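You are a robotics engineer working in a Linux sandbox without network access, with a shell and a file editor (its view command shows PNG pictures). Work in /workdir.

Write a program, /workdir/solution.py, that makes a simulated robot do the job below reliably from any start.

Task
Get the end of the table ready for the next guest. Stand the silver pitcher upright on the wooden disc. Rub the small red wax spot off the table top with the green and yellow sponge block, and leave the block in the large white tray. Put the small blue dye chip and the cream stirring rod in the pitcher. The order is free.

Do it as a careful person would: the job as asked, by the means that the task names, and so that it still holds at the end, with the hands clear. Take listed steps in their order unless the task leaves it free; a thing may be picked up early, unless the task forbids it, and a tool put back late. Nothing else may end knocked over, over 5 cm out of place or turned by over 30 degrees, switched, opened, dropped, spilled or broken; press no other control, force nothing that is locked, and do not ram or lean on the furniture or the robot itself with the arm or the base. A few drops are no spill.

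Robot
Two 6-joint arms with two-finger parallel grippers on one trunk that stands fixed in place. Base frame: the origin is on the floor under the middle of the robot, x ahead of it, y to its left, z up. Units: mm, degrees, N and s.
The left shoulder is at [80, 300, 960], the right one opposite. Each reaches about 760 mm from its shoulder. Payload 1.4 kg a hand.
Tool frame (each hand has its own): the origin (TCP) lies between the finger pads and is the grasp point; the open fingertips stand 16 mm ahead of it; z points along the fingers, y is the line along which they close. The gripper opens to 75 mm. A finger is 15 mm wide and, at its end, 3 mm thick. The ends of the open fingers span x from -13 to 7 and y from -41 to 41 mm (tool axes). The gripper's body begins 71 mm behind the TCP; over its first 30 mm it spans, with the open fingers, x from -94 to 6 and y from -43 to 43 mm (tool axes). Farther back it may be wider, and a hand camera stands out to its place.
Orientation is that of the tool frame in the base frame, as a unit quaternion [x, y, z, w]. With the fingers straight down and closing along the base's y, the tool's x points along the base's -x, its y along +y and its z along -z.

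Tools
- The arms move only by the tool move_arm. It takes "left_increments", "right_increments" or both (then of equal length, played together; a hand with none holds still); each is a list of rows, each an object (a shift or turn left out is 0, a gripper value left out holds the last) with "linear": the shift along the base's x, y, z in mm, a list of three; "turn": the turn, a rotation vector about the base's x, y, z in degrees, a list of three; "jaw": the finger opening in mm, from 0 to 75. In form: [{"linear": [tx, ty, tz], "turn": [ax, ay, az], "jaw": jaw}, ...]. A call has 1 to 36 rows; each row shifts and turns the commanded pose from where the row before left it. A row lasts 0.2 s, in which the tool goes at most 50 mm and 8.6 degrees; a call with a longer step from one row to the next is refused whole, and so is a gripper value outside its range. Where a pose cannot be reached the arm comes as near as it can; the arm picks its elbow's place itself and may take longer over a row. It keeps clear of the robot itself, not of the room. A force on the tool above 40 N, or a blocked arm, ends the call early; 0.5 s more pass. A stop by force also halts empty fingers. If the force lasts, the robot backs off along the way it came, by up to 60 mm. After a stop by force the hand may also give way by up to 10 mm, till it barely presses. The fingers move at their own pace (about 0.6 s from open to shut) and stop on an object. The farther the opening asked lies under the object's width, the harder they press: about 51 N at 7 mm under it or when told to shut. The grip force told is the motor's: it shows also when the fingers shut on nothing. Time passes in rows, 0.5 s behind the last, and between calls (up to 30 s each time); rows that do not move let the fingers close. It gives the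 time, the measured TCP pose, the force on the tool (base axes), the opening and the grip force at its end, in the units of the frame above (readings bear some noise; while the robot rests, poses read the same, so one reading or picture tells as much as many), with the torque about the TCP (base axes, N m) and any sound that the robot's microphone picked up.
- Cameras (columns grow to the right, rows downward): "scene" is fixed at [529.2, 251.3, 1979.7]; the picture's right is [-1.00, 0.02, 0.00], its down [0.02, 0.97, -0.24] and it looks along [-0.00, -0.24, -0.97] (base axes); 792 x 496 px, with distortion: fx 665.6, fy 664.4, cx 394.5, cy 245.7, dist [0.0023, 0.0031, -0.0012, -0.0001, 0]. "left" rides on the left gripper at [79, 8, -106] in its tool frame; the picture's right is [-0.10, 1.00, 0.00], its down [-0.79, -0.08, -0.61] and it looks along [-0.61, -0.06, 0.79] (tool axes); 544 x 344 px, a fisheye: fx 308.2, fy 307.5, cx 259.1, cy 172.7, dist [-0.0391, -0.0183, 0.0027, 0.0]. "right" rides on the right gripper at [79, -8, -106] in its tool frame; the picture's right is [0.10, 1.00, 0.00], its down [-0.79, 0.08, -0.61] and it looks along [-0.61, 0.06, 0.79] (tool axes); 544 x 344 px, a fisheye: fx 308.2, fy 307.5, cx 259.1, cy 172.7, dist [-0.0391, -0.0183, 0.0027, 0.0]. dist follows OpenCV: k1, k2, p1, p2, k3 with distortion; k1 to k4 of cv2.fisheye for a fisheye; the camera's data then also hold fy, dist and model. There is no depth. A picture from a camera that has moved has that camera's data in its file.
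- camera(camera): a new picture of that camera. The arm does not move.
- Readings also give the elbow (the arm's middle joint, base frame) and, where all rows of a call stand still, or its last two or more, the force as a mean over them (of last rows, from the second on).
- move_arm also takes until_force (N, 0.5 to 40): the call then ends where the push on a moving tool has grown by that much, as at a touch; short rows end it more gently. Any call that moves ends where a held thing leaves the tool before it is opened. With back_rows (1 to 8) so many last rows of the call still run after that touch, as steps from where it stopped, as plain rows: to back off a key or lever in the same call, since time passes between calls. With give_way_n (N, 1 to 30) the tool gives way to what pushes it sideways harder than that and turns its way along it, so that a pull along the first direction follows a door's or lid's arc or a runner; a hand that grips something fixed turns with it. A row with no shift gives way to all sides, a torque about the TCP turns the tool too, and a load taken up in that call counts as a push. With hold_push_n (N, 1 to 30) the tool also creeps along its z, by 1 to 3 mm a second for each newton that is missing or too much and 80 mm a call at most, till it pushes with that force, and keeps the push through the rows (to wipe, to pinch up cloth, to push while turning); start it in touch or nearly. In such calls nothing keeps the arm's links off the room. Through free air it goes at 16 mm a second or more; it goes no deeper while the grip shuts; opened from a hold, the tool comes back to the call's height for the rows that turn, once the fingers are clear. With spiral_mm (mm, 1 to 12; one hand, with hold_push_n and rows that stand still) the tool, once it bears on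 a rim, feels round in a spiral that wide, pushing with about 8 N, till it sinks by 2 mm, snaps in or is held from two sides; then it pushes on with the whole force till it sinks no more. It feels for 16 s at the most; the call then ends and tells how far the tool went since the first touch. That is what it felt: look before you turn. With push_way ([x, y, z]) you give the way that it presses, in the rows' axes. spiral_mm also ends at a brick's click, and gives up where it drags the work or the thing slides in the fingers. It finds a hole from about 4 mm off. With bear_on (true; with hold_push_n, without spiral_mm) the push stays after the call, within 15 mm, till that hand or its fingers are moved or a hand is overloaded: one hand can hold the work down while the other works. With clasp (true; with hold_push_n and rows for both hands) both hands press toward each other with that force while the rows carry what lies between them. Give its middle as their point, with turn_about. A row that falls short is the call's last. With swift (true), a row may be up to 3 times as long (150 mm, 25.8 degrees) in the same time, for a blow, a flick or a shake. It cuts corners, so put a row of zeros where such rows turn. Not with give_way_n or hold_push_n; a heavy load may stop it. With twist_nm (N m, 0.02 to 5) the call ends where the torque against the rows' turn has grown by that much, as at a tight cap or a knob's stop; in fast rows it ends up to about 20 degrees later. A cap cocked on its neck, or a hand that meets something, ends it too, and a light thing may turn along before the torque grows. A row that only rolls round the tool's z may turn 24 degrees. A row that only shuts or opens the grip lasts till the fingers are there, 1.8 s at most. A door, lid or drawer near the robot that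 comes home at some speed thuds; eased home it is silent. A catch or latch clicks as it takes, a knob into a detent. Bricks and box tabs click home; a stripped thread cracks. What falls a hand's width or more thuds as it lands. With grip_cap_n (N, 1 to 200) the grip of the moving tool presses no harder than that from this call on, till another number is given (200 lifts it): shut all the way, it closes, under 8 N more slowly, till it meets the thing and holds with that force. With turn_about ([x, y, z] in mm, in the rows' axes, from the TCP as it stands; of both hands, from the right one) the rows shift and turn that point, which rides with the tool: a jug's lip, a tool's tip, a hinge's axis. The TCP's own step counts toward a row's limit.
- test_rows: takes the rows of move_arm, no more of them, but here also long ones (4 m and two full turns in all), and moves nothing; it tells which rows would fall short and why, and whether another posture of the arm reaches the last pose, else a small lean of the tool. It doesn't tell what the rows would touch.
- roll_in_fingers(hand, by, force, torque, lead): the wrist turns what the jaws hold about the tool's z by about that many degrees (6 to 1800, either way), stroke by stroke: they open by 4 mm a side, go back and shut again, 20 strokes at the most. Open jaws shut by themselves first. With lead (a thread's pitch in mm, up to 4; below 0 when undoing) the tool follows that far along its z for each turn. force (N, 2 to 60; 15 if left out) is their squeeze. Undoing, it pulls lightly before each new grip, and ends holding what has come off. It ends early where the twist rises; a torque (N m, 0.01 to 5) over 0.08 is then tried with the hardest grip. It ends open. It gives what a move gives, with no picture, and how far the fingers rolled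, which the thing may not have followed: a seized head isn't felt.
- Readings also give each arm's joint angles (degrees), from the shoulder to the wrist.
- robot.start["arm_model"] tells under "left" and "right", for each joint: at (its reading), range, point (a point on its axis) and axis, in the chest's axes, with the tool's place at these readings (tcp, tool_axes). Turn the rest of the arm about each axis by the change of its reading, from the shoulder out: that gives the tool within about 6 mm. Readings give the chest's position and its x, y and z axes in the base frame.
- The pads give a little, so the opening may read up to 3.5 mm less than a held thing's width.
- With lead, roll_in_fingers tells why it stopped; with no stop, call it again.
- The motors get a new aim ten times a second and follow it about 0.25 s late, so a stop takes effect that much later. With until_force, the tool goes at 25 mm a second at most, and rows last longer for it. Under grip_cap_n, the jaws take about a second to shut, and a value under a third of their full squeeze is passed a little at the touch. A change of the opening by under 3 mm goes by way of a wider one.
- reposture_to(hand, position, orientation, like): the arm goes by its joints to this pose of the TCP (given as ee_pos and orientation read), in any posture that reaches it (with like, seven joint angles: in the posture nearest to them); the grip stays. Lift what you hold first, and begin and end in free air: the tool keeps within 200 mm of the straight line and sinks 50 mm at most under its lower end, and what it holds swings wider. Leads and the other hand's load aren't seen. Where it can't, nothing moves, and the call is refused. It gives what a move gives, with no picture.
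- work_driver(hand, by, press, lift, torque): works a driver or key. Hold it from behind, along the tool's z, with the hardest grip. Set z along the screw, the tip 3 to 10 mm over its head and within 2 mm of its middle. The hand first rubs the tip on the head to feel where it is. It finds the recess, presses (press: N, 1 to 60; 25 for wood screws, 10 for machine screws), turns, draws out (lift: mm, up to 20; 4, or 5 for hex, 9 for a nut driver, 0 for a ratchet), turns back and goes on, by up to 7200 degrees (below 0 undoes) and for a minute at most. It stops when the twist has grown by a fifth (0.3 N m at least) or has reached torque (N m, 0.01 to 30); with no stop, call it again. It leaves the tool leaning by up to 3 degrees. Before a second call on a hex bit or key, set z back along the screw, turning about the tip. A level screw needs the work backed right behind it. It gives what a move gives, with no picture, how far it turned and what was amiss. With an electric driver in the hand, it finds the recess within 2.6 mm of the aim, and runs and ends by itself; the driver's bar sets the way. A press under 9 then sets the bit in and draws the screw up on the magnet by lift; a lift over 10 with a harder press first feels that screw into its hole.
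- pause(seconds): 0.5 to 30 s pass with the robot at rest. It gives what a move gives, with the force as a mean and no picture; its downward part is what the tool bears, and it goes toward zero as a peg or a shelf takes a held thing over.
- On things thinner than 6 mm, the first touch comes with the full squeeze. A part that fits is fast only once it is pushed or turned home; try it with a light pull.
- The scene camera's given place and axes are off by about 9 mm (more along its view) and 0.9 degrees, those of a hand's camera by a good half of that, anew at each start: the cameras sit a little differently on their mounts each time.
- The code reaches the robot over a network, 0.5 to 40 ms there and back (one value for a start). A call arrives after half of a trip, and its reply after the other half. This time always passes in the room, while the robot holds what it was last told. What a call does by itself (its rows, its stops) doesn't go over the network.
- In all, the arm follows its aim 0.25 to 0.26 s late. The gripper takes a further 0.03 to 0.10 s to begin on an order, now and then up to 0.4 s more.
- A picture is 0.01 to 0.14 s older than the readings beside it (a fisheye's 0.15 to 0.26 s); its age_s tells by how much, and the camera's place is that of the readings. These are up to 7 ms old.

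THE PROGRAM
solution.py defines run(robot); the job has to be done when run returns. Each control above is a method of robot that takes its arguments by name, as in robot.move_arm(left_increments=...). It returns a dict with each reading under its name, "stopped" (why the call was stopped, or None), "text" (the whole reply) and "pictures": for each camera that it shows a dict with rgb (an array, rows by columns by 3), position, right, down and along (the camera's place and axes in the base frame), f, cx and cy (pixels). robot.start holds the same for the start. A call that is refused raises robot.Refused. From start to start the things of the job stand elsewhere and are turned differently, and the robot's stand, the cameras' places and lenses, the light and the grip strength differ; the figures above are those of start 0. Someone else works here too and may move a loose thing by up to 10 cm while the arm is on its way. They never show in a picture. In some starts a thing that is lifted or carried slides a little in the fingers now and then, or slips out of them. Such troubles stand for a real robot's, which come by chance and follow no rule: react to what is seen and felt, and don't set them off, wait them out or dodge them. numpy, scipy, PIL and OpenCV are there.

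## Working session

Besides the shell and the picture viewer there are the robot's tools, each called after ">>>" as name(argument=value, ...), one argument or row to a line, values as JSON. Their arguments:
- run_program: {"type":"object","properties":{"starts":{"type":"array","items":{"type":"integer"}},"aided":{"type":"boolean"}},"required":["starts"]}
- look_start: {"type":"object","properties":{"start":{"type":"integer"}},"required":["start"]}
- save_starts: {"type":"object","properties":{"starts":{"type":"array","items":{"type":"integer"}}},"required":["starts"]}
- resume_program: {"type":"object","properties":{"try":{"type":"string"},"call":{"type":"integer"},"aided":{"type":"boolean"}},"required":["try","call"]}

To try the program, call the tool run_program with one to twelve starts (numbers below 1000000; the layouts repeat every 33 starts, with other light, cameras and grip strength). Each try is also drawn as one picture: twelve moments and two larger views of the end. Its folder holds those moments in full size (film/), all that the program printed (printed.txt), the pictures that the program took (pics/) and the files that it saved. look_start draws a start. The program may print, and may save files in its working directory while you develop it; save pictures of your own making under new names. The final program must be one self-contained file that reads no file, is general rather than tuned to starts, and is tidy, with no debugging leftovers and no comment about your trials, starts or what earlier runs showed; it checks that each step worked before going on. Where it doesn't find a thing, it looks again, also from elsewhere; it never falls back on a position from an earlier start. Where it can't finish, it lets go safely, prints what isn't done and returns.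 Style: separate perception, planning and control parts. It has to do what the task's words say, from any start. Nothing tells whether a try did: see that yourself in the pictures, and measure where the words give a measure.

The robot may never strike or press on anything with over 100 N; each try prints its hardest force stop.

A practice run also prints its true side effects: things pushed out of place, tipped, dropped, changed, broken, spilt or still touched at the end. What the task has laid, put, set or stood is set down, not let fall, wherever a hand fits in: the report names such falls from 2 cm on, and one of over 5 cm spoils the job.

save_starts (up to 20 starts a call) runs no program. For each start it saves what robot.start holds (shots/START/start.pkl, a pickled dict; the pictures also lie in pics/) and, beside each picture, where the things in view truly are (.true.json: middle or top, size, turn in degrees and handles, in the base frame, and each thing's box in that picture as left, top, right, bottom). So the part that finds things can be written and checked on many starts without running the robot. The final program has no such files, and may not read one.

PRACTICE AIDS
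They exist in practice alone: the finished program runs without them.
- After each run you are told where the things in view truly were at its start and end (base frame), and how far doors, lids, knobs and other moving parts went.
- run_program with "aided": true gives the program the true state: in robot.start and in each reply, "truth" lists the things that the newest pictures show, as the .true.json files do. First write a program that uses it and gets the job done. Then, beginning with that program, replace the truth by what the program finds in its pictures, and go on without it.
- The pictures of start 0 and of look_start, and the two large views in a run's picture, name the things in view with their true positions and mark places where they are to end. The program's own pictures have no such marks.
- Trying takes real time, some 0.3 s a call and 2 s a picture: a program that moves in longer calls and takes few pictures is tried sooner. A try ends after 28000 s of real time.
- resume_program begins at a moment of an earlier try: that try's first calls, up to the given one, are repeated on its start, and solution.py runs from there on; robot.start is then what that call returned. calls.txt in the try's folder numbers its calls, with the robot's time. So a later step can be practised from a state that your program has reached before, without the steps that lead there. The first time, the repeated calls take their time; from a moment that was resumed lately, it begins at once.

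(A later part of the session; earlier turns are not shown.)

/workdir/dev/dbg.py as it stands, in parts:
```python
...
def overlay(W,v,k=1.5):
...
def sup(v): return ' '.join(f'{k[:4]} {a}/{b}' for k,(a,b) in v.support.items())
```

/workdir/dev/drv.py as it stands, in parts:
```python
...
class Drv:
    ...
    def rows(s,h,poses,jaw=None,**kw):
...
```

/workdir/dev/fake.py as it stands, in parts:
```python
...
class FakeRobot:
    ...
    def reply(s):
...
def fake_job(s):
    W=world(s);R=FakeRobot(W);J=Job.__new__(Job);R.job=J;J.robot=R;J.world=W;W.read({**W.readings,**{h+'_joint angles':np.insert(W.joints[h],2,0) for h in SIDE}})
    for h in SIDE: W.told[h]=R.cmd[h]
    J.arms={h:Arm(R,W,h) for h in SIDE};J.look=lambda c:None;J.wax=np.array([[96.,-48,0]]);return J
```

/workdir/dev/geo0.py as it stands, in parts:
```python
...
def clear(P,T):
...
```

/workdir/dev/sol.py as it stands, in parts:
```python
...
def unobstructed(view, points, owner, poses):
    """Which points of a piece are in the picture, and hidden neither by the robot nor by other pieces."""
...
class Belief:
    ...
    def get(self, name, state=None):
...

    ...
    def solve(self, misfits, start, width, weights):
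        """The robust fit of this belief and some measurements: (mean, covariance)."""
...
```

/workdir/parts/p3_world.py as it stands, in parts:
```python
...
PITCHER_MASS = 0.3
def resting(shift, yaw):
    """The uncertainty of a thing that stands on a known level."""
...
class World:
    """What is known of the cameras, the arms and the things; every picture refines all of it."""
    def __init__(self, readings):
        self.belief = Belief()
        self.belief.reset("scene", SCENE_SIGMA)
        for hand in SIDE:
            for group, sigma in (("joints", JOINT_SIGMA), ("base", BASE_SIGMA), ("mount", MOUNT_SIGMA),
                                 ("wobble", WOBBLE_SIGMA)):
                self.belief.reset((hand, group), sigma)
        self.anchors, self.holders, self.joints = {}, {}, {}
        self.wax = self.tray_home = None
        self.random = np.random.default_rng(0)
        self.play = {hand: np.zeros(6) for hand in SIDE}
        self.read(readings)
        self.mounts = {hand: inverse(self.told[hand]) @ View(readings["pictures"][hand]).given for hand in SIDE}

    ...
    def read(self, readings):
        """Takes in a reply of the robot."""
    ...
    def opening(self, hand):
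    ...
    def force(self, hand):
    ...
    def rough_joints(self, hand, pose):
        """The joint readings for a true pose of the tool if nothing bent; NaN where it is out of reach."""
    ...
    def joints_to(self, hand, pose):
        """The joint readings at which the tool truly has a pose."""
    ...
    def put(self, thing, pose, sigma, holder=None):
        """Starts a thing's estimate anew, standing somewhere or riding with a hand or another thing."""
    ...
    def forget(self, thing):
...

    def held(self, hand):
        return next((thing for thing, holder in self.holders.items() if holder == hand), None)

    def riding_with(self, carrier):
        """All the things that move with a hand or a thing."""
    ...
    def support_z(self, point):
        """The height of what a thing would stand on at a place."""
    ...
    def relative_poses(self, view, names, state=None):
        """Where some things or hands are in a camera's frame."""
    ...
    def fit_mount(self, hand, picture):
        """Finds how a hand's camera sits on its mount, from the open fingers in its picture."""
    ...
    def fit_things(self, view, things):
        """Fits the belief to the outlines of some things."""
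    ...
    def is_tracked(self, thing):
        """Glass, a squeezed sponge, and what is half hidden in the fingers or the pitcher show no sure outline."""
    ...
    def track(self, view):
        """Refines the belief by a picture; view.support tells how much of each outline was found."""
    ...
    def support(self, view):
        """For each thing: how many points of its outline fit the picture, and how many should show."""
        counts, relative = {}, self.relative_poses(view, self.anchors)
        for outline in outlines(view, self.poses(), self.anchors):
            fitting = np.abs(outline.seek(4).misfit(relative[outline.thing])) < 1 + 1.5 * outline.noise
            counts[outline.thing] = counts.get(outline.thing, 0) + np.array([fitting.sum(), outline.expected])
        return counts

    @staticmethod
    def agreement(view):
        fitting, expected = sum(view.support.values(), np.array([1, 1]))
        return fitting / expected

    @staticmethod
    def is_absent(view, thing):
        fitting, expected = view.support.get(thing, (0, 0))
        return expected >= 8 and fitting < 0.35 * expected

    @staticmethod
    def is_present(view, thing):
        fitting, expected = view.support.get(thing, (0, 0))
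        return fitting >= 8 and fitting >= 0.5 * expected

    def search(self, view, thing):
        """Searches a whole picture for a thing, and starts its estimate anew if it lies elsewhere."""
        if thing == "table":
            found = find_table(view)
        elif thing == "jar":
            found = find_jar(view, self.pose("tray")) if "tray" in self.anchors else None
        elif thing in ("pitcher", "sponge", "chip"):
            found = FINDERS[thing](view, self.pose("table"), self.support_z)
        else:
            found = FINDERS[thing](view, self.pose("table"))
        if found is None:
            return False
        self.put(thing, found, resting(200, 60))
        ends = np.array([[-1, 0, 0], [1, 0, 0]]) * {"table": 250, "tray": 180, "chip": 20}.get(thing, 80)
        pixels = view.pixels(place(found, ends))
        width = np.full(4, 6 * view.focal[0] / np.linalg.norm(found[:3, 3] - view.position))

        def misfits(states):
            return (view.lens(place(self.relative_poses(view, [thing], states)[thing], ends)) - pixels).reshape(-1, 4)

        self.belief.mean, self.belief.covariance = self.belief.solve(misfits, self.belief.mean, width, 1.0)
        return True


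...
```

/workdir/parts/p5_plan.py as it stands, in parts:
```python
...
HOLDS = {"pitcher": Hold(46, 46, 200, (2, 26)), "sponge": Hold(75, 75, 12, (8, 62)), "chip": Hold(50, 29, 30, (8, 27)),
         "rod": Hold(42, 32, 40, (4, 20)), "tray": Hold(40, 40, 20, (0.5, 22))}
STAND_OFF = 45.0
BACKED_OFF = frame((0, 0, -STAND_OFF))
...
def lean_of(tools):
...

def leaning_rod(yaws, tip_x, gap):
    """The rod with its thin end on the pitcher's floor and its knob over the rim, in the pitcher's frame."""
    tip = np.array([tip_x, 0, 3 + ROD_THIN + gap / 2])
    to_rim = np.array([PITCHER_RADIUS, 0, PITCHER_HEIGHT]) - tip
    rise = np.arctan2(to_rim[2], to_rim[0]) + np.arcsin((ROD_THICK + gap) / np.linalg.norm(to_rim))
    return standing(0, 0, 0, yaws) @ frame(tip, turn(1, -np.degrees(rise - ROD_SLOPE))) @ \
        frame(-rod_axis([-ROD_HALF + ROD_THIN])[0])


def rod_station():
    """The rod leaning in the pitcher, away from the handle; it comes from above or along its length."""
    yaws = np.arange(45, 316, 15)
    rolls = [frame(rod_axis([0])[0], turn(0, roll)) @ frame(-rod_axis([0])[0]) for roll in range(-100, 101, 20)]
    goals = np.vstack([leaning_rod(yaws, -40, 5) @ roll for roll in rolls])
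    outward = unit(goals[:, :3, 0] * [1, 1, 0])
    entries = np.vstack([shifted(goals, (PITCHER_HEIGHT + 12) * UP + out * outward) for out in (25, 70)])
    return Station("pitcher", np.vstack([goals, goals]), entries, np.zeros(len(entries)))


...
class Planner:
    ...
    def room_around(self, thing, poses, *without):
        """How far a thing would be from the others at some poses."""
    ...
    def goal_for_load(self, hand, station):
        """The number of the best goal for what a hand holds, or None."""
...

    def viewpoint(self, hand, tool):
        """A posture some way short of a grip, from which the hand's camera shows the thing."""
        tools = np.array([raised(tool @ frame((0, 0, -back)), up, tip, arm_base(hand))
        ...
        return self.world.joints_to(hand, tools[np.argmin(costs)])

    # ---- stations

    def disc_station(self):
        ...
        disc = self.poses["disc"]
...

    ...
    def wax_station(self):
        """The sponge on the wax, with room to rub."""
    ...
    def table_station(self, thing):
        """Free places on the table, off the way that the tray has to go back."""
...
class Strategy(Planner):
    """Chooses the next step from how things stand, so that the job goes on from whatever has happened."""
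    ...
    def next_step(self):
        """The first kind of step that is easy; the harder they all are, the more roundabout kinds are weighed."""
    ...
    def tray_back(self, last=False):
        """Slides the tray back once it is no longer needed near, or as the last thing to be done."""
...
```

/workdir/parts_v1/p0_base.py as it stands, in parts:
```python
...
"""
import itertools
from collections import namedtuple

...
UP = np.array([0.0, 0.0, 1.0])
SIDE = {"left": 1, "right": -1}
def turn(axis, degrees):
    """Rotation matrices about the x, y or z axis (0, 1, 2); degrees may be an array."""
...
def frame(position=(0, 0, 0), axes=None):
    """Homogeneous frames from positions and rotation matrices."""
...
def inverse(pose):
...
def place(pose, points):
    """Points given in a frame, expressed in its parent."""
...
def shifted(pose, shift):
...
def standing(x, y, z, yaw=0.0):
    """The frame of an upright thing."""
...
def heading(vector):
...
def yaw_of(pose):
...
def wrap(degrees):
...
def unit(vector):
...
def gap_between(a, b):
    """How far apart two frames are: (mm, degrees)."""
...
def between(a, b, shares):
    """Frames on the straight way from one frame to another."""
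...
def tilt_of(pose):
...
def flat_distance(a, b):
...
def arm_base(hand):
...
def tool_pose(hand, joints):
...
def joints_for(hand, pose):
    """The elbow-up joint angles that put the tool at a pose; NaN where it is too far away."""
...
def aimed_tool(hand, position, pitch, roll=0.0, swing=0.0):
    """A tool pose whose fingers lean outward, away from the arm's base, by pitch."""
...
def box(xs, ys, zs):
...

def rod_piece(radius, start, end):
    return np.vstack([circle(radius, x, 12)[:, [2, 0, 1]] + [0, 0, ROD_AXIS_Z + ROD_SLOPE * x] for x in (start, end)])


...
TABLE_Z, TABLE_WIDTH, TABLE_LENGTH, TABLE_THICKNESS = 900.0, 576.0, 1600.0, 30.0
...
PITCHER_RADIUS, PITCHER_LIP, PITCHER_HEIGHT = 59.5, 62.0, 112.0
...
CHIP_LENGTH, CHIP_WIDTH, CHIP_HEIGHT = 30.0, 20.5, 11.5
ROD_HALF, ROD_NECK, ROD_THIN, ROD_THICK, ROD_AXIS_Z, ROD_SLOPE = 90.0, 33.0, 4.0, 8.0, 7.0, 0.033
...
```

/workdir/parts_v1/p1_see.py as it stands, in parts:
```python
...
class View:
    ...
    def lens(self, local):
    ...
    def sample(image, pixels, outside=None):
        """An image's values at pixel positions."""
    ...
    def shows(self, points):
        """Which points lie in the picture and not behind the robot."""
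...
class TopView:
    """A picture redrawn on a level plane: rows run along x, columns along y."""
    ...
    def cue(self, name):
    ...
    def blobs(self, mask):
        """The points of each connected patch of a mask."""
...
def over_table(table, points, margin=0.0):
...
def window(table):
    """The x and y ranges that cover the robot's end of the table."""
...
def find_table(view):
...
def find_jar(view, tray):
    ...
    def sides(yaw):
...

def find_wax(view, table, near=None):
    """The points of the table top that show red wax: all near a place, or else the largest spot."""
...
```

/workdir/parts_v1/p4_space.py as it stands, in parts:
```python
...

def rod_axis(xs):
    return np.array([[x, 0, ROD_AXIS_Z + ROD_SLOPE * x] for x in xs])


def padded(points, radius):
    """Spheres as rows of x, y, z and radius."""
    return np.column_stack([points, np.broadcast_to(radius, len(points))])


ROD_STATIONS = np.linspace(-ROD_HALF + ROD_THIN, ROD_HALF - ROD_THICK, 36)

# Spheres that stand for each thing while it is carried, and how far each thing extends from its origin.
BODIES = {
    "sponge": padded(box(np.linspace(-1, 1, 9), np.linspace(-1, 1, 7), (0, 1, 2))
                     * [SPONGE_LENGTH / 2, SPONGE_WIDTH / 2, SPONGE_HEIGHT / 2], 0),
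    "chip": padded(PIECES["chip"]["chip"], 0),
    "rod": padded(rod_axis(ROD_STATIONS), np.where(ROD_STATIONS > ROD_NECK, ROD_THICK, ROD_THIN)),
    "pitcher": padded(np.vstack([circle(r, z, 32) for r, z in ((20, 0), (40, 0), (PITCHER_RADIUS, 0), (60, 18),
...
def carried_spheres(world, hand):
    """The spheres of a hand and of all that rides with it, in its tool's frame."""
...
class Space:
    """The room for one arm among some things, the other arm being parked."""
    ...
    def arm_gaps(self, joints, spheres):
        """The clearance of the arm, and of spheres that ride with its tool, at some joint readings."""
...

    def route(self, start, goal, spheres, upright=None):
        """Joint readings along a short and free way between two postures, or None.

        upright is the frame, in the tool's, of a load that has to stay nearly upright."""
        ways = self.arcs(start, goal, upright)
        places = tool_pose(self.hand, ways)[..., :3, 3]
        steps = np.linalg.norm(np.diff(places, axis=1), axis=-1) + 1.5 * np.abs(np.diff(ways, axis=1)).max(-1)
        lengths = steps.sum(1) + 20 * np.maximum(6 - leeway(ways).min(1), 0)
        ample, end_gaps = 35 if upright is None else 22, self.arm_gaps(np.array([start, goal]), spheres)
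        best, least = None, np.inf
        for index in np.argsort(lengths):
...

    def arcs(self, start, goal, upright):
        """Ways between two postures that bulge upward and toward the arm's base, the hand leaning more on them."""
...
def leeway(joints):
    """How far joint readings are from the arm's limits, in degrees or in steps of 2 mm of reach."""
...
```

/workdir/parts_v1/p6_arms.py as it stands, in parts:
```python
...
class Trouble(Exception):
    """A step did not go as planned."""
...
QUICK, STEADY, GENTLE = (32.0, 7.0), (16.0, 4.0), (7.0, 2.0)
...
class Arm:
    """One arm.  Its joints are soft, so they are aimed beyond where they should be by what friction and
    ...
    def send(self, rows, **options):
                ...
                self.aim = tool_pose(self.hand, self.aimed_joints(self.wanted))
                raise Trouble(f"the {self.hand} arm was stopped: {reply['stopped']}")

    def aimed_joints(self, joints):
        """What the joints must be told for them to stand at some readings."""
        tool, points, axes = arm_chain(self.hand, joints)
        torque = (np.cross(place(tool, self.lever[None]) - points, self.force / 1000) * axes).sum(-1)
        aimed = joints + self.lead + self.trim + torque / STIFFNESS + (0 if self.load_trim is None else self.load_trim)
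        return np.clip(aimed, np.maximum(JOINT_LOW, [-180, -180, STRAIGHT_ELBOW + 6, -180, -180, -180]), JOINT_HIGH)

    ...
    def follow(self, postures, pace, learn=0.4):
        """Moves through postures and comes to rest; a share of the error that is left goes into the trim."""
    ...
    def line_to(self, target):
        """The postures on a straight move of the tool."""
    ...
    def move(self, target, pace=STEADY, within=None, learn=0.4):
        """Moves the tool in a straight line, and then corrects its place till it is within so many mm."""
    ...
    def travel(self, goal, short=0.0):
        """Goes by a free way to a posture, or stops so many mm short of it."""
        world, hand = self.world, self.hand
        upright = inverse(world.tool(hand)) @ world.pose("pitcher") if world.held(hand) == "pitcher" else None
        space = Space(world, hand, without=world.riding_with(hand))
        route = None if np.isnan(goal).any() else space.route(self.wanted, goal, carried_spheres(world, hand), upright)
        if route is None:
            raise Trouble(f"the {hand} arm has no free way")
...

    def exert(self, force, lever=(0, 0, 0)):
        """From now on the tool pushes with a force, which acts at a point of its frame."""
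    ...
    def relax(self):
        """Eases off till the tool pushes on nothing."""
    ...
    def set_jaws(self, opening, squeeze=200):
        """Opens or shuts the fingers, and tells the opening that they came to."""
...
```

View /workdir/view/t.png

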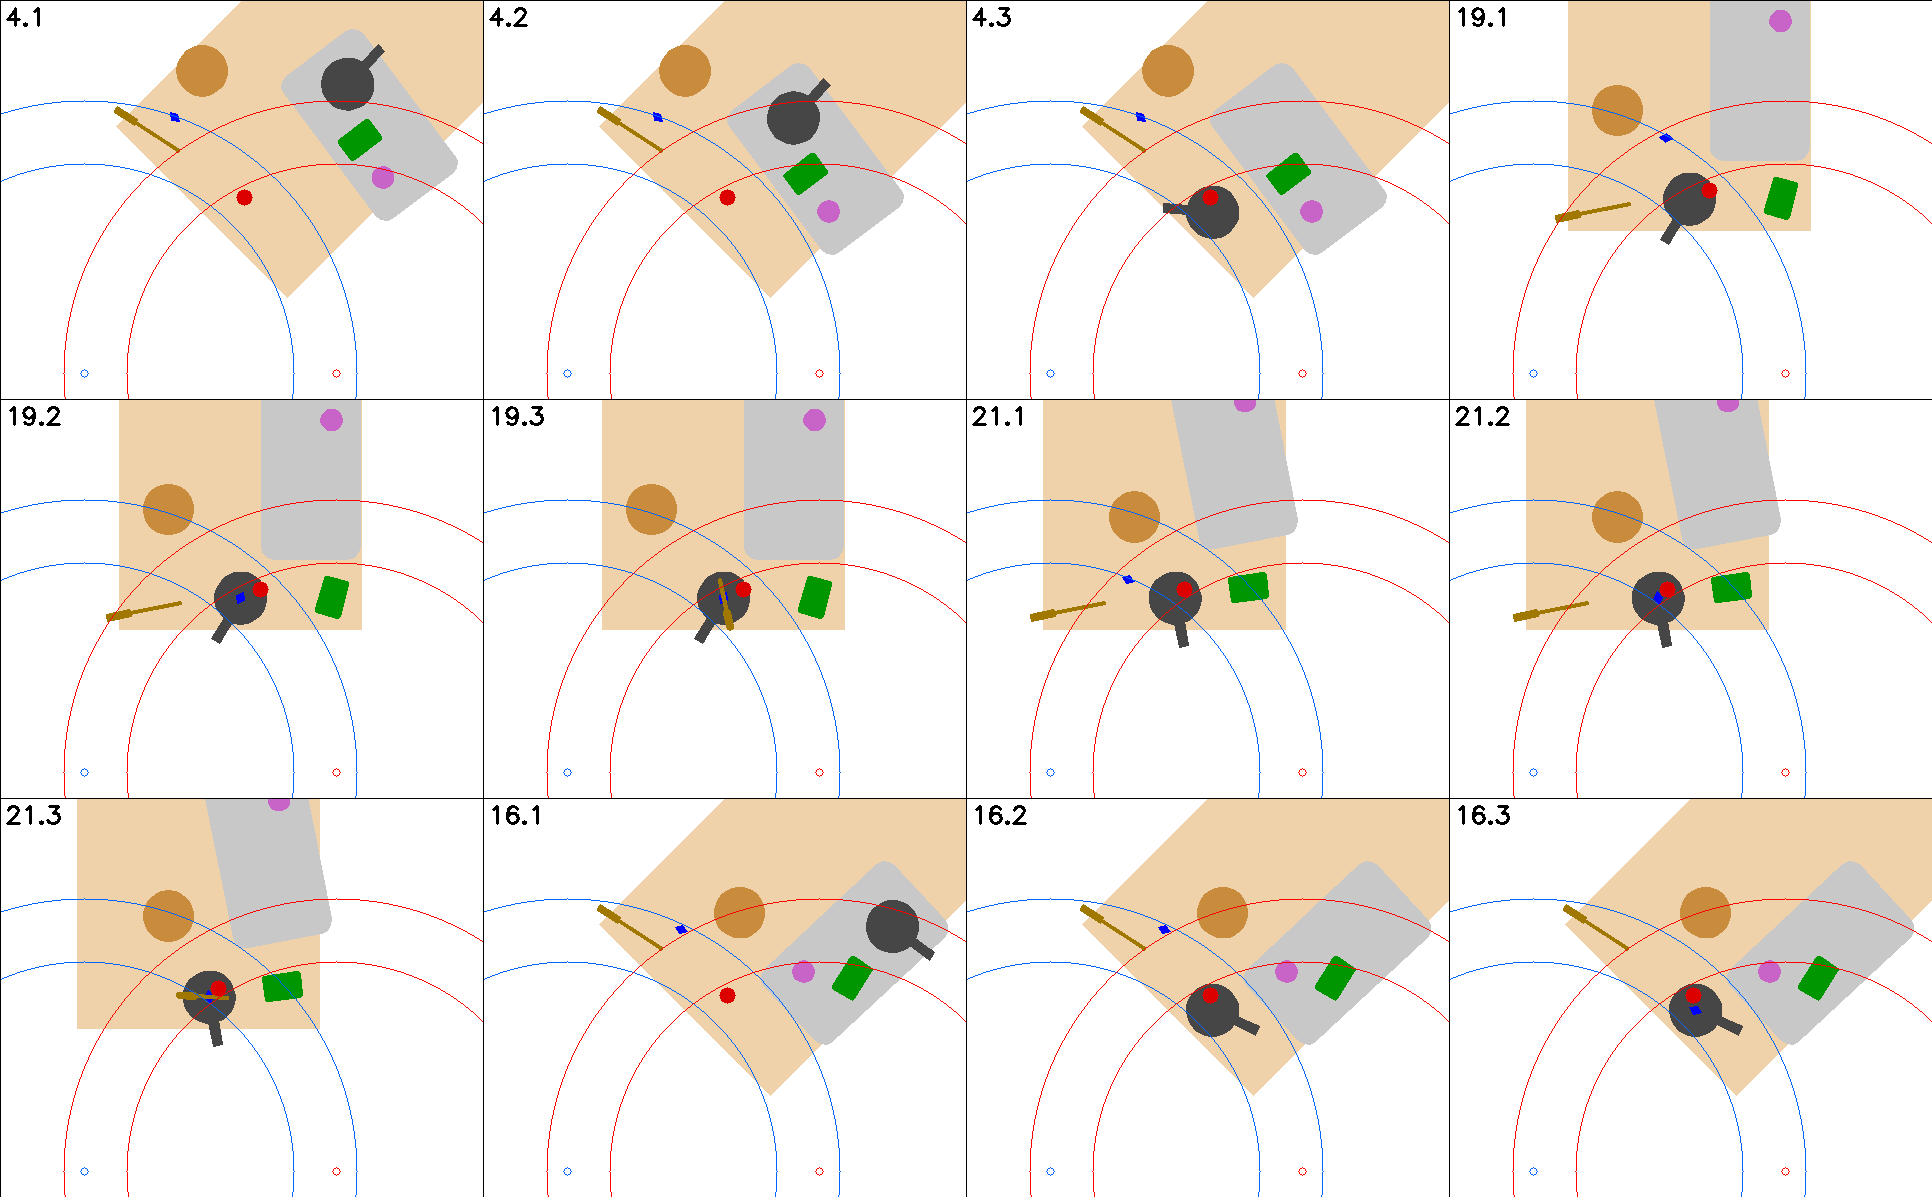

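```bash
cd /workdir; python3 - <<'E'
def edit(p):
    global s,path
    path=p;s=open(p).read()
def rep(a,b):
    global s
    assert s.count(a)==1,(a,s.count(a));s=s.replace(a,b);open(path,'w').write(s)

edit('parts/p1_see.py')
a=s.index("def find_wax(");s=s[:a]+'''def find_leaning_rod(view, pitcher):
    """The rod in the pitcher, where it shows as a warm stripe against the grey inside."""
    yaw, tip_x, askew = box(np.arange(0, 360, 5), (-48, -36, -24), (-16, -8, 0, 8, 16)).T
    at_rim = frame((PITCHER_RADIUS, 0, 0))
    poses = pitcher @ standing(0, 0, 0, yaw) @ at_rim @ standing(0, 0, 0, askew) @ inverse(at_rim) @ leaning_rod(tip_x, 0)
    xs = np.arange(-70, ROD_HALF, 5.0)
    axis = place(poses, rod_axis(xs))
    across = unit(np.cross(poses[:, None, :3, 0], axis - view.position)) * np.where(xs > ROD_NECK, 13, 9)[:, None]
    middle, left, right = (view.sample(view.cues["wood"], view.pixels(axis + side * across)) for side in (0, 1, -1))
    seen = (np.clip((middle - np.maximum(left, right) - 0.02) / 0.06, 0, 1) * view.shows(axis)
            * through_mouth(view, pitcher, axis)).sum(1) * 5
    return poses[np.argmax(seen)] if seen.max() > 25 else None


def through_mouth(view, pitcher, points):
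    """Which points are in line with the pitcher's mouth."""
    rays = points - view.position
    at_rim = points + rays * (pitcher[2, 3] + PITCHER_HEIGHT - points[..., 2:]) / rays[..., 2:]
    return np.linalg.norm(at_rim[..., :2] - pitcher[:2, 3], axis=-1) < PITCHER_RADIUS


def shows_chip_inside(view, pitcher):
    x, y, z = pitcher[:3, 3]
    top = TopView(view, z + CHIP_HEIGHT, 1.5, (x - 70, x + 70), (y - 70, y + 70))
    patches = top.blobs((top.cue("blue") > 0.1) & through_mouth(view, pitcher, top.points))
    return any(len(patch) * top.step ** 2 > 40 for patch in patches)


def redness(view, table):
    """A view of the table top, and how much redder each of its points is than the wood."""
    top = TopView(view, TABLE_Z, 1.5, *window(table))
    red, wood = top.cue("red"), top.cue("wood")
    on_table = over_table(table, top.points, 4) & top.seen
    excess = red - 0.4 * wood
    return top, (excess - np.median(excess[on_table & (wood > 0.1)])) * on_table


def find_wax(view, table):
    """The points of the largest red spot on the table top."""
    top, excess = redness(view, table)
    return max((p for p in top.blobs(excess > 0.05) if 60 < len(p) * top.step ** 2 < 5000), key=len, default=None)


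def wax_left(view, table, spot):
    """The points on and close around a spot that still show red."""
    top, excess = redness(view, table)
    middle = spot.mean(0)
    near = np.linalg.norm(top.points - middle, axis=-1) < np.linalg.norm(spot - middle, axis=1).max() + 10
    return np.vstack([np.zeros((0, 3))] + [p for p in top.blobs((excess > 0.03) & near) if len(p) * top.step ** 2 > 8])
''';open(path,'w').write(s)

edit('parts/p4_space.py')
rep('''def rod_axis(xs):
    return np.array([[x, 0, ROD_AXIS_Z + ROD_SLOPE * x] for x in xs])


''','')
rep('''    def route(self, start, goal, spheres, upright=None):
        """Joint readings along a short and free way between two postures, or None.

        upright is the frame, in the tool's, of a load that has to stay nearly upright."""
        ways = self.arcs(start, goal, upright)
        places = tool_pose(self.hand, ways)[..., :3, 3]
''','''    def route(self, start, goal):
        """Joint readings along a short and free way between two postures, or None.

        A load is kept over the table where that can be done, and the pitcher is kept upright."""
        spheres, load = carried_spheres(self.world, self.hand), self.world.held(self.hand)
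        grip = inverse(self.world.tool(self.hand)) @ self.world.pose(load or self.hand)
        ways = self.arcs(start, goal, grip if load == "pitcher" else None)
        tools = tool_pose(self.hand, ways)
        places = tools[..., :3, 3]
''')
rep('''        ample, end_gaps = 35 if upright is None else 22, self.arm_gaps(np.array([start, goal]), spheres)
''','''        if load:
            lengths += 2 * (steps * ~over_table(self.poses["table"], (tools @ grip)[:, 1:, :3, 3], 25)).sum(1)
        ample, end_gaps = 22 if load == "pitcher" else 32, self.arm_gaps(np.array([start, goal]), spheres)
''')

edit('parts/p0_base.py')
rep('''def rod_piece(radius, start, end):
''','''def rod_axis(xs):
    return np.array([[x, 0, ROD_AXIS_Z + ROD_SLOPE * x] for x in xs])


def leaning_rod(tip_x, gap):
    """The rod in the pitcher's frame, with its thin end on the floor and its knob a gap above the rim at +x."""
    tip = np.stack(np.broadcast_arrays(tip_x, 0, 3 + ROD_THIN + gap / 2), -1)
    to_rim = np.array([PITCHER_RADIUS, 0, PITCHER_HEIGHT]) - tip
    rise = np.arctan2(to_rim[..., 2], to_rim[..., 0]) + np.arcsin((ROD_THICK + gap) / np.linalg.norm(to_rim, axis=-1))
    return frame(tip, turn(1, -np.degrees(rise - ROD_SLOPE))) @ frame(-rod_axis([-ROD_HALF + ROD_THIN])[0])


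def rod_piece(radius, start, end):
''')

edit('parts/p5_plan.py')
a=s.index("def leaning_rod(");b=s.index("def rod_station():");s=s[:a]+s[b:]
rep("goals = np.vstack([leaning_rod(yaws, -40, 5) @ roll for roll in rolls])","goals = np.vstack([standing(0, 0, 0, yaws) @ leaning_rod(-40, 5) @ roll for roll in rolls])")

edit('parts/p6_arms.py')
rep('''        upright = inverse(world.tool(hand)) @ world.pose("pitcher") if world.held(hand) == "pitcher" else None
        space = Space(world, hand, without=world.riding_with(hand))
        route = None if np.isnan(goal).any() else space.route(self.wanted, goal, carried_spheres(world, hand), upright)
''','''        space = Space(world, hand, without=world.riding_with(hand))
        route = None if np.isnan(goal).any() else space.route(self.wanted, goal)
''')
rep('''                raise Trouble(f"the {self.hand} arm was stopped: {reply['stopped']}")
''','''                raise Trouble(f"the {self.hand} arm was stopped: {reply['stopped']}")
            if self.has_lost_its_load() and "jaw" not in rows[0]:
                raise Trouble(f"the {self.world.held(self.hand)} has slipped out of the fingers")

    def has_lost_its_load(self):
        load = self.world.held(self.hand)
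        return load is not None and self.world.opening(self.hand) < HOLDS[load].widths[0]
''')

edit('parts/p3_world.py')
rep('''        self.wax = self.tray_home = None
''','''        self.spot = self.wax = self.tray_home = None
        self.seen_inside = set()
''')
rep('''    def held(self, hand):
''','''    def let_go(self, thing, sigma):
        """Takes a thing to stand on whatever is under it, and so all that only rode with it in the tray."""
        poses = {name: self.pose(name) for name in [thing] + self.riding_with(thing) * (thing == "tray")}
        for name, pose in poses.items():
            if name == thing or self.holders[name] == "tray":
                self.forget(name)
                z = TABLE_Z if name == "tray" else self.support_z(pose[:3, 3])
                self.put(name, standing(*pose[:2, 3], z, yaw_of(pose)), sigma, "tray" if name == "jar" else None)

    def held(self, hand):
''')
a=s.index("    def search(self, view, thing):")
s=s[:a]+'''    def find(self, view, thing):
        """Where a search of a whole picture finds a thing, or None."""
        if thing == "table":
            return find_table(view)
        if thing == "jar":
            return find_jar(view, self.pose("tray")) if "tray" in self.anchors else None
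        if thing in ("tray", "disc", "rod"):
            return {"tray": find_tray, "disc": find_disc, "rod": find_rod}[thing](view, self.pose("table"))
        finder = {"pitcher": find_pitcher, "sponge": find_sponge, "chip": find_chip}[thing]
        return finder(view, self.pose("table"), self.support_z)

    def start_anew(self, view, thing, found):
        """Starts a thing's estimate from where a search has found it in a picture."""
        if thing == "jar":
            return self.put(thing, found, resting(4, 1), "tray")
        if thing == "tray" and thing in self.anchors and abs(wrap(yaw_of(found) - yaw_of(self.pose(thing)))) > 90:
            found = found @ standing(0, 0, 0, 180)
        self.put(thing, found, resting(200, 60))
        ends = np.array([[-1, 0, 0], [1, 0, 0]]) * {"table": 250, "tray": 180, "chip": 20}.get(thing, 80)
        pixels = view.pixels(place(found, ends))
        width = np.full(4, 6 * view.focal[0] / np.linalg.norm(found[:3, 3] - view.position))

        def misfits(states):
            return (view.lens(place(self.relative_poses(view, [thing], states)[thing], ends)) - pixels).reshape(-1, 4)

        self.belief.mean, self.belief.covariance = self.belief.solve(misfits, self.belief.mean, width, 1.0)

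    def search(self, view, thing):
        """Searches a tracked picture for a thing, and takes the place found if its outline fits better there.

        Tells whether the picture shows the thing at all."""
        if thing in ("chip", "rod") and self.search_pitcher(view, thing):
            return True
        found, share = self.find(view, thing), self.fitting_share(view, thing)
        if found is None:
            return self.is_present(view, thing)
        if thing not in self.anchors or thing == "jar":
            self.start_anew(view, thing, found)
        elif share < 0.8 or self.holders.get(thing) == "pitcher":
            trial = copy.deepcopy(self)
            trial.start_anew(view, thing, found)
            trial.fit_things(view, [name for name in trial.anchors if name == thing or name == "table"])
            better = self.fitting_share(view, thing) > max(share + 0.1, 0.6 if thing in self.holders else 0.4)
            if better:
                self.start_anew(view, thing, trial.pose(thing))
            self.fit_things(view, [name for name in self.anchors if name == thing and better or name == "table"])
            return better or flat_distance(found, self.pose(thing)) < 15 or self.is_present(view, thing)
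        return True

    def search_pitcher(self, view, thing):
        """Whether a picture shows the chip or the rod inside the pitcher; if so, it is taken to be there."""
        if "pitcher" not in self.anchors:
            return False
        pitcher = self.pose("pitcher")
        found = find_leaning_rod(view, pitcher) if thing == "rod" else pitcher if shows_chip_inside(view, pitcher) else None
        if found is not None:
            self.put(thing, found, resting(3, 3), "pitcher")
            self.seen_inside.add(thing)
        return found is not None

    def check_wax(self, view):
        """Finds the wax spot; once it is known, finds what is left of it whenever a picture shows all of its place."""
        table = self.pose("table")
        if self.spot is None:
            found = find_wax(view, table)
            self.spot = self.wax = None if found is None else place(inverse(table), found)
            return
        spot = place(table, self.spot)
        around = spot.mean(0) + 1.3 * (spot - spot.mean(0))
        if unobstructed(view, np.vstack([spot, around]), ("table", "table"), self.poses()).mean() > 0.98:
            self.wax = place(inverse(table), wax_left(view, table, spot))
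'''
open(path,'w').write(s)
rep('''    @staticmethod
    def is_absent(view, thing):''','''    @staticmethod
    def fitting_share(view, thing):
        fitting, expected = view.support.get(thing, (0, 0))
        return fitting / (expected + 2)

    @staticmethod
    def is_absent(view, thing):''')
edit('parts/p0_base.py')
rep("import itertools\n","import copy\nimport itertools\n")
E
cat > parts/p7_job.py <<'E'


# ======================================================================================
# The job
# ======================================================================================

THINGS = ("table", "tray", "disc", "pitcher", "jar", "sponge", "chip", "rod")
IN_HAND_SIGMA = {"pitcher": (2, 2, 2, 1.5, 1.5, 2), "rod": (3, 3, 3, 4, 4, 4)}
MOST_STEPS, MOST_WIPES = 26, 4


class Moved(Trouble):
    """A thing is not where it was last seen."""


def parked(hand):
    return joints_for(hand, aimed_tool(hand, [300, 450 * SIDE[hand], 1100], 25))


class Job:
    """Looks, takes the step that the strategy chooses, and looks again, till nothing is left to do."""

    def __init__(self, robot):
        self.robot, self.world = robot, World(robot.start)
        self.arms = {hand: Arm(robot, self.world, hand) for hand in SIDE}
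        self.failures = []

    def planner(self):
        return Strategy(self.world, self.failures)

    def run(self):
        """Tells what is left undone."""
        self.prepare()
        for _ in range(MOST_STEPS):
            step = self.planner().next_step()
            if not step.hand:
                break
            self.attempt(step)
        if self.planner().tray_back(last=True).hand:
            self.attempt(self.planner().tray_back(last=True))
        return self.planner().undone()

    def attempt(self, step):
        try:
            self.carry_out(step)
        except Trouble as trouble:
            print(f"With the {step.thing}: {trouble}.")
            self.failures.append(step)
            self.recover(step.hand)
        self.park(step.hand)
        self.survey()

    # ---- looking

    def view(self, camera):
        """A new picture, placed by the present estimate."""
        return self.world.view(camera, self.robot.camera(camera=camera)["pictures"][camera])

    def look(self, camera):
        """A new picture that has refined the estimate."""
        return self.world.track(self.view(camera))

    def prepare(self):
        """Gets the arms out of the scene camera's way, finds the things, and matches each arm with them."""
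        world = self.world
        for hand, arm in self.arms.items():
            world.fit_mount(hand, self.robot.start["pictures"][hand])
            rise = arm.line_to(shifted(world.tool(hand), (990 - world.tool(hand)[2, 3]) * UP))
            arm.follow(np.vstack([rise[leeway(rise) > 2], parked(hand)]), QUICK)
        for _ in range(3):
            view = self.view("scene")
            if world.search(view, "table"):
                break
        else:
            raise Trouble("the table is not to be seen")
        for thing in THINGS[1:]:
            world.search(view, thing)
        world.check_wax(world.track(view))
        for hand in SIDE:
            for posture in self.planner().lookouts(hand)[:2]:
                self.arms[hand].travel(posture)
                self.look(hand)
            self.park(hand)
        self.survey()

    def survey(self):
        """Finds every thing anew with the scene camera, and what it does not show with the hands' cameras."""
        world, view = self.world, self.look("scene")
        for thing in THINGS[1:]:
            if not world.search(view, thing) and world.is_absent(view, thing) and thing in ("pitcher", "sponge", "chip", "rod") \
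                    and thing not in world.holders:
                world.forget(thing)
        world.check_wax(view)
        for hand in SIDE:
            for posture in self.planner().lookouts(hand) if self.missing() else ():
                if self.missing():
                    self.seek(hand, posture)
            self.park(hand)

    def missing(self):
        return [thing for thing in THINGS if thing not in self.world.anchors and thing != "jar"] + \
            ["wax"] * (self.world.spot is None)

    def seek(self, hand, posture):
        try:
            self.arms[hand].travel(posture)
        except Trouble:
            return
        for camera in (hand, "scene"):
            view = self.look(camera)
            for thing in self.missing():
                self.world.check_wax(view) if thing == "wax" else self.world.search(view, thing)

    def confirm(self, hand, thing):
        """Looks with a hand's camera, and makes sure that a thing is still in its place."""
        if self.world.is_absent(self.look(hand), thing) and self.has_moved(thing):
            raise Moved(f"the {thing} is not where it was")

    def has_moved(self, thing):
        """Whether the scene camera shows a thing elsewhere, or shows its place empty."""
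        before, view = self.world.pose(thing), self.look("scene")
        shown = self.world.search(view, thing)
        return flat_distance(before, self.world.pose(thing)) > 10 or not shown and self.world.is_absent(view, thing)

    # ---- handling

    def park(self, hand):
        if np.abs(self.world.joints[hand] - parked(hand)).max() > 4:
            self.arms[hand].travel(parked(hand))

    def carry_out(self, step):
        self.pick(step)
        if step.thing == "tray":
            self.slide_tray(step)
            return
        if len(step.stations) > 1:
            self.wipe(step.hand)
        self.put_down(step.hand, step.stations[-1])

    def pick(self, step):
        world, thing, hand = self.world, step.thing, step.hand
        arm, hold = self.arms[hand], HOLDS[thing]

        def target(back):
            return world.pose(thing) @ step.grip @ frame((0, 0, -back))

        arm.set_jaws(hold.before)
        arm.travel(self.planner().viewpoint(hand, target(0)))
        self.confirm(hand, thing)
        arm.travel(world.joints_to(hand, target(STAND_OFF)))
        self.confirm(hand, thing)
        arm.move(target(STAND_OFF / 2), GENTLE, within=2.5)
        arm.move(target(0), GENTLE, within=2)
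        if not hold.widths[0] < arm.set_jaws(0, hold.squeeze) < hold.widths[1]:
            raise Trouble("the grip missed")
        planner = self.planner()
        lifted = planner.lifted(hand, thing, step.tip) @ step.grip
        world.put(thing, world.pose(thing), IN_HAND_SIGMA.get(thing, resting(3, 3)), hand)
        if thing == "tray":
            for rider in set(planner.load("tray")) - set(world.holders):
                world.put(rider, planner.poses[rider], resting(3, 3), "tray")
            return
        if thing == "pitcher":
            arm.exert(9.81 * PITCHER_MASS * UP, world.anchors["pitcher"][:3] @ [0, 0, 50, 1])
        arm.move(lifted, GENTLE, within=5)
        if world.is_tracked(thing):
            self.look(hand)

    def tool_for(self, hand, station, pose):
        """The tool's pose that brings its load to a pose of a station."""
        world = self.world
        grip = np.eye(4) if station.of_tool else inverse(world.pose(world.held(hand))) @ world.tool(hand)
        return world.pose(station.base) @ pose @ grip

    def bring(self, hand, station):
        """Brings a hand's load to the entry of the best goal, also if the station has been moved meanwhile."""
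        world, arm = self.world, self.arms[hand]
        for _ in range(3):
            choice = self.planner().goal_for_load(hand, station)
            if choice is None:
                raise Trouble("no place for it is in reach")
            entry, goal = station.entries[choice], station.goals[choice]
            for short in (130, 0) if station.base != "table" else (0,):
                arm.travel(world.joints_to(hand, self.tool_for(hand, station, entry)), short)
                self.look(hand)
                if station.base != "table" and self.has_moved(station.base):
                    break
            else:
                arm.move(self.tool_for(hand, station, entry), GENTLE, within=2.5)
                return entry, goal
        raise Moved(f"the {station.base} is not where it was")

    def put_down(self, hand, station):
        world, arm, thing = self.world, self.arms[hand], self.world.held(hand)
        entry, goal = self.bring(hand, station)
        arm.move(self.tool_for(hand, station, between(entry, goal, [0.7])[0]), GENTLE, within=2.5)
        arm.move(self.tool_for(hand, station, goal), GENTLE, learn=0)
        arm.relax()
        arm.set_jaws(HOLDS[thing].after)
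        if station.of_tool:
            world.put(thing, world.pose("pitcher"), resting(3, 3), "pitcher")
            arm.move(self.tool_for(hand, station, entry), GENTLE)
        else:
            world.put(thing, world.pose(station.base) @ goal, resting(6, 6), "pitcher" if station.base == "pitcher" else None)
            arm.move(world.tool(hand) @ BACKED_OFF, GENTLE)
        if station.base == "pitcher":
            world.search_pitcher(self.look(hand), thing)

    def wipe(self, hand):
        """Presses the sponge on the wax and rubs in circles."""
        world, arm = self.world, self.arms[hand]
        station = self.planner().wax_station()
        down = self.tool_for(hand, station, self.bring(hand, station)[1])
        room = self.planner().room_around("sponge", shifted(world.pose("sponge"), down[:3, 3] - world.tool(hand)[:3, 3]))
        arm.move(down, GENTLE, learn=0)
        arm.exert(-5 * UP)
        turns = np.radians(np.arange(0, 1081, 30))
        radii = np.clip(room - 10, 6, 22) * np.minimum(1, np.minimum(turns, turns[::-1]))
        strokes = np.stack([radii * np.cos(turns), radii * np.sin(turns), 0 * turns], 1)
        arm.follow(world.joints_to(hand, frame(down[:3, 3] + strokes, down[:3, :3])), STEADY, learn=0)
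        arm.relax()
        arm.move(shifted(down, 30 * UP))

    def slide_tray(self, step):
        world, hand, arm, station = self.world, step.hand, self.arms[step.hand], step.stations[0]
        if world.tray_home is None:
            world.tray_home = inverse(world.pose("table")) @ world.pose("tray")
        arm.exert((0, 0, 0))
        arm.move(self.tool_for(hand, station, station.goals[step.choices[0]]), GENTLE, within=15, learn=0.7)
        arm.relax()
        arm.set_jaws(HOLDS["tray"].after)
        world.let_go("tray", resting(10, 5))
        arm.move(world.tool(hand) @ BACKED_OFF, GENTLE)

    # ---- after trouble

    def recover(self, hand):
        """Sets down what a hand still holds, and draws the hand clear."""
        world, arm, thing = self.world, self.arms[hand], self.world.held(hand)
        if thing and thing != "tray" and not arm.has_lost_its_load():
            try:
                arm.move(shifted(world.tool(hand), 15 * UP), GENTLE)
                return self.put_down(hand, self.planner().table_station(thing))
            except Trouble as trouble:
                print(f"In setting the {thing} down: {trouble}.")
        if world.held(hand):
            self.release(hand)
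        arm.set_jaws(max(world.opening(hand), 40))
        arm.move(self.planner().way_out(hand), GENTLE)

    def release(self, hand):
        """Lowers a load on the spot if it is still in the fingers, and takes it to stand there."""
        world, arm, thing = self.world, self.arms[hand], self.world.held(hand)
        try:
            if not arm.has_lost_its_load():
                lowest = place(world.pose(thing), BODIES[thing][:, :3])[:, 2].min()
                arm.move(shifted(world.tool(hand), (world.support_z(world.pose(thing)[:3, 3]) - lowest) * UP), GENTLE)
        except Trouble as trouble:
            print(f"In lowering the {thing}: {trouble}.")
        world.let_go(thing, resting(20, 20))
        arm.relax()
        arm.set_jaws(HOLDS[thing].after)


def run(robot):
    job = Job(robot)
    try:
        undone = job.run()
    except Trouble as trouble:
        undone = [str(trouble)] + (job.planner().undone() if "table" in job.world.anchors else [])
    print("Not done: " + "; ".join(undone) + "." if undone else "The job is done.")
E
python3 - <<'E'
p='/workdir/parts/p5_plan.py';s=open(p).read()
a='''    # ---- stations
'''
s=s.replace(a,'''    def lookouts(self, hand):
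        """Postures from which a hand's camera shows the near end of the table, from several sides."""
        base, s = arm_base(hand), SIDE[hand]
        toward = heading(place(self.poses["table"], np.array([[60.0, 0, 0]]))[0] - base)
        return [joints_for(hand, aimed_tool(hand, base + out * turn(2, toward + s * aside)[:, 0] + up * UP, pitch, s * roll))
                for out, aside, up, pitch, roll in ((330, 0, 130, 20, 0), (400, 0, 100, 25, 35), (500, 10, 160, 62, 0),
                                                    (430, 35, 140, 45, 0), (430, -20, 140, 45, 0))]

    def way_out(self, hand):
        """The tool's pose after the short straight move that best gets an empty hand clear."""
        tool, spheres = self.world.tool(hand), carried_spheres(self.world, hand)
        inward = unit((arm_base(hand) - tool[:3, 3]) * [1, 1, 0])
        shifts = STAND_OFF * unit(np.array([-tool[:3, 2], UP - tool[:3, 2], UP, UP + inward, inward, 0 * UP]))
        joints = self.world.rough_joints(hand, frame(tool[:3, 3] + np.linspace(0.25, 1, 4)[:, None, None] * shifts, tool[:3, :3]))
        gaps = np.minimum(self.space(hand).arm_gaps(joints, spheres), 12).sum(0) - np.arange(len(shifts))
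        return shifted(tool, shifts[np.argmax(np.where(leeway(joints).min(0) > 0, gaps, -999))])

'''+a)
open(p,'w').write(s)
E
python3 dev/build.py
cat > dev/rec.py <<'E'
from dbg import *
import copy,traceback,glob,os
class Rec:
    """dev wrapper: records calls"""
    def __init__(s,r): s.r=r;s.start=r.start;s.Refused=r.Refused;s.log=[];s.job=None;s.truth=None;s.n=0;s.pic=None
    def move_arm(s,**k):
        rep=s.r.move_arm(**k);s.n+=1;h='left' if 'left_increments' in k else 'right';a=s.job.arms[h]
        s.log.append(dict(n=s.n,h=h,rows=len(k[h+'_increments']),first=k[h+'_increments'][0],last=k[h+'_increments'][-1]=={},aim=a.aim.copy(),wanted=a.wanted.copy(),lead=a.lead.copy(),trim=a.trim.copy(),lt=None if a.load_trim is None else a.load_trim.copy(),force=a.force.copy(),lever=a.lever.copy(),held=s.job.world.held(h),rep={x:v for x,v in rep.items() if x not in('pictures','truth')}))
        extra=[l for l in rep['text'].split('\n') if l and not l.startswith(('clock','left','right','chest'))]
        if extra or rep['stopped']: print(f'   #{s.n} NOTE',rep['stopped'],' / '.join(extra)[:300])
        return rep
    def camera(s,**k):
        rep=s.r.camera(**k);s.n+=1;s.truth=rep.get('truth');s.pic=rep['pictures'][k['camera']];return rep
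    def __getattr__(s,n): return getattr(s.r,n)
KEY=dict(pitcher='pitcher',disc='lid',tray='tray',chip='chip',rod='rod',sponge='sponge',jar='jar')
MID=dict(pitcher=(27.5,0,56),disc=(0,0,7),tray=(0,0,20),chip=(0,0,6),rod=(0,0,7),sponge=(0,0,16),jar=(0,0,25))
def errs(R,W,names=None):
    o=[]
    for th in names or KEY:
        for t in R.truth or []:
            if KEY[th] in t['name'] and th in W.anchors and not (th=='chip' and W.holders.get(th)=='pitcher'):
                e=place(W.pose(th),np.array([MID[th]],float))[0]-t['centre'];o.append(f"{th[:3]}({e[0]:.0f},{e[1]:.0f},{e[2]:.0f})"+(f"tilt {tilt_of(W.pose(th)):.0f}/{t['tilt']}" if th in W.holders and th in('pitcher','sponge') else ''))
    return ' '.join(o)
def d(t): 
    return f"{t.thing}>{'wax>'*(len(t.stations)>1)}{t.stations[-1].base} {t.cost:.1f}"+(f" {t.hand[0]}/{lean_of(t.grip):.0f}"+(f'+{t.tip}' if t.tip else '')+('H' if t.thing=='pitcher' and np.hypot(*t.grip[:2,3])>85 else '') if t.hand else '')
class DJob(Job):
    def __init__(s,robot):
        R=Rec(robot);R.job=s;super().__init__(R);s.k=0;s.hist=[];s.brief=[];s.last={}
    def say(s,*a):
        t=' '.join(map(str,a));print(t);s.brief.append(t)
    def view(s,c):
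        v=super().view(c);s.k+=1;W=copy.copy(s.world);W.readings={k:x for k,x in W.readings.items() if k not in('pictures','truth')}
        pickle.dump((W,c,s.robot.pic,s.robot.truth),open(f'w{s.k:03d}.pkl','wb'))
        for t in s.robot.truth or []:
            n=t['name'];p=np.array(t['centre'])
            if n in s.last and np.linalg.norm(p-s.last[n])>4 and not any(KEY[x] in n for x in s.moving): s.say(f'   !! {n} moved',s.last[n],'->',p,f'before look {s.k}')
            s.last[n]=p
        return v
    moving=()
    def look(s,c):
        v=super().look(c);W=s.world;cv2.imwrite(f'o{s.k:03d}_{c}.jpg',overlay(W,v));print(f'  {s.k} #{s.robot.n} t{W.readings["clock"]:.0f}',c,sup(v),'|',errs(s.robot,W))
        for th,h in W.holders.items():
            if h in SIDE: print('     held',th,W.opening(h),W.readings[h+'_finger_force'],W.belief.get(th))
        return v
    def attempt(s,t):
        s.say(f'STEP #{s.robot.n} t{s.world.readings["clock"]:.0f}',d(t));s.load=s.planner().load(t.thing);s.moving=();super().attempt(t);W=s.world
        s.say('   after:',errs(s.robot,W),'inside',W.seen_inside,'wax',None if W.wax is None else len(W.wax),'offdisc %.0f'%flat_distance(W.pose('pitcher'),W.pose('disc')) if t.stations[-1].base=='disc' and 'pitcher' in W.anchors else '')
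    def pick(s,t):
        a=s.arms[t.hand];orig=a.set_jaws
        def sj(o,*k):
            if o==0: s.moving=s.load;tgt=s.world.pose(t.thing)@t.grip;print('     grip err',(inverse(tgt)@s.world.tool(t.hand))[:3,3],'%.1f'%gap_between(tgt,s.world.tool(t.hand))[1],'force',s.world.force(t.hand))
            r=orig(o,*k)
            if o==0: print('     shut',r)
            return r
        a.set_jaws=sj
        try: super().pick(t)
        finally: del a.set_jaws
    def recover(s,h):
        s.say('   RECOVER',f'#{s.robot.n}',sys.exc_info()[1]);super().recover(h)
def run(robot):
    import sol,builtins
    J=DJob(robot);sol.Job=lambda r:J;out=open('full.txt','w',buffering=1);real=sys.stdout;sys.stdout=out
    try: sol.run(robot)
    except Exception: J.say(traceback.format_exc())
    finally:
        sys.stdout=real;out.close();pickle.dump(J.robot.log,open('log.pkl','wb'))
        print('\n'.join(l for l in J.brief if not l.startswith('   after')));print(open('full.txt').read().split('\n')[-2], 't=%.0f'%J.world.readings['clock'])
E
cat solution.py; cat > dev/d.py <<'E'
from fake import *
from rec import d
import traceback
for s in eval(sys.argv[1]):
    J=fake_job(s);W=J.world;t0=time.process_time();o=[]
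    J.prepare=lambda:[(J.arms[h].travel(p)) for h in SIDE for p in J.planner().lookouts(h)[:2]+[parked(h)]]
    J.survey=lambda:None;J.confirm=lambda *a:None;J.has_moved=lambda t:False;W.search_pitcher=lambda *a:None
    wipe=J.wipe
    def w(h): wipe(h);W.wax=W.wax[:0]
    J.wipe=w;att=J.attempt
    def a(t): o.append(d(t));att(t)
    J.attempt=a
    try: u=J.run()
    except Exception: traceback.print_exc();u='EXC'
    print(s,' | '.join(o),u,f'{J.robot.t:.0f}s cpu {time.process_time()-t0:.0f}',flush=True)
E
python3 - <<'E'
p='/workdir/dev/fake.py';s=open(p).read()
s=s.replace("J.wax=np.array([[96.,-48,0]]);return J","W.wax=W.spot=np.array([[96.,-48,0]]);J.failures=[];return J")
open(p,'w').write(s)
E
cd dev; timeout 500 bash both.sh d.py "[0,2,3,6,17,13]"
```

```text
import sys
sys.path.insert(0,'/workdir/dev')
from x2 import run
0 pitcher>disc 1.4 r/60 | sponge>wax>tray 1.3 r/38 | chip>pitcher 0.4 l/22 | rod>pitcher 0.5 l/27 [] 184s cpu 23
2 sponge>wax>tray 2.2 r/30 | tray>table 0.4 r/23 | pitcher>table 0.4 r/48+10 | tray>table 0.1 r/23 | chip>pitcher 0.0 l/0 | pitcher>disc 0.1 l/48 | rod>pitcher 0.5 l/12 [] 273s cpu 54
3 pitcher>disc 0.0 l/62H | sponge>wax>tray 1.1 r/38 | chip>pitcher 1.5 l/0 | rod>pitcher 0.5 l/12 [] 174s cpu 18
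6 pitcher>table 0.0 r/48 | chip>pitcher 1.7 r/45 | rod>pitcher 2.9 l/38 | pitcher>disc 0.4 l/68H | sponge>wax>tray 0.7 r/30 [] 208s cpu 32
13 pitcher>table 0.0 r/62H | chip>pitcher 1.4 l/50 | rod>pitcher 2.6 l/38 | pitcher>disc 0.0 l/62H | sponge>wax>tray 1.3 r/38 [] 213s cpu 33
17 sponge>wax>table 0.3 r/10 | tray>table 0.3 r/37 | sponge>tray 1.4 r/38 | pitcher>disc 0.3 l/48+10 | tray>table 0.4 r/27 | chip>pitcher 0.6 l/30 | rod>pitcher 0.4 l/12 [] 264s cpu 43
```

```bash
cd /workdir; sed -i 's/from x2 import run/from rec import run/' solution.py
```

```text
(no output)
```

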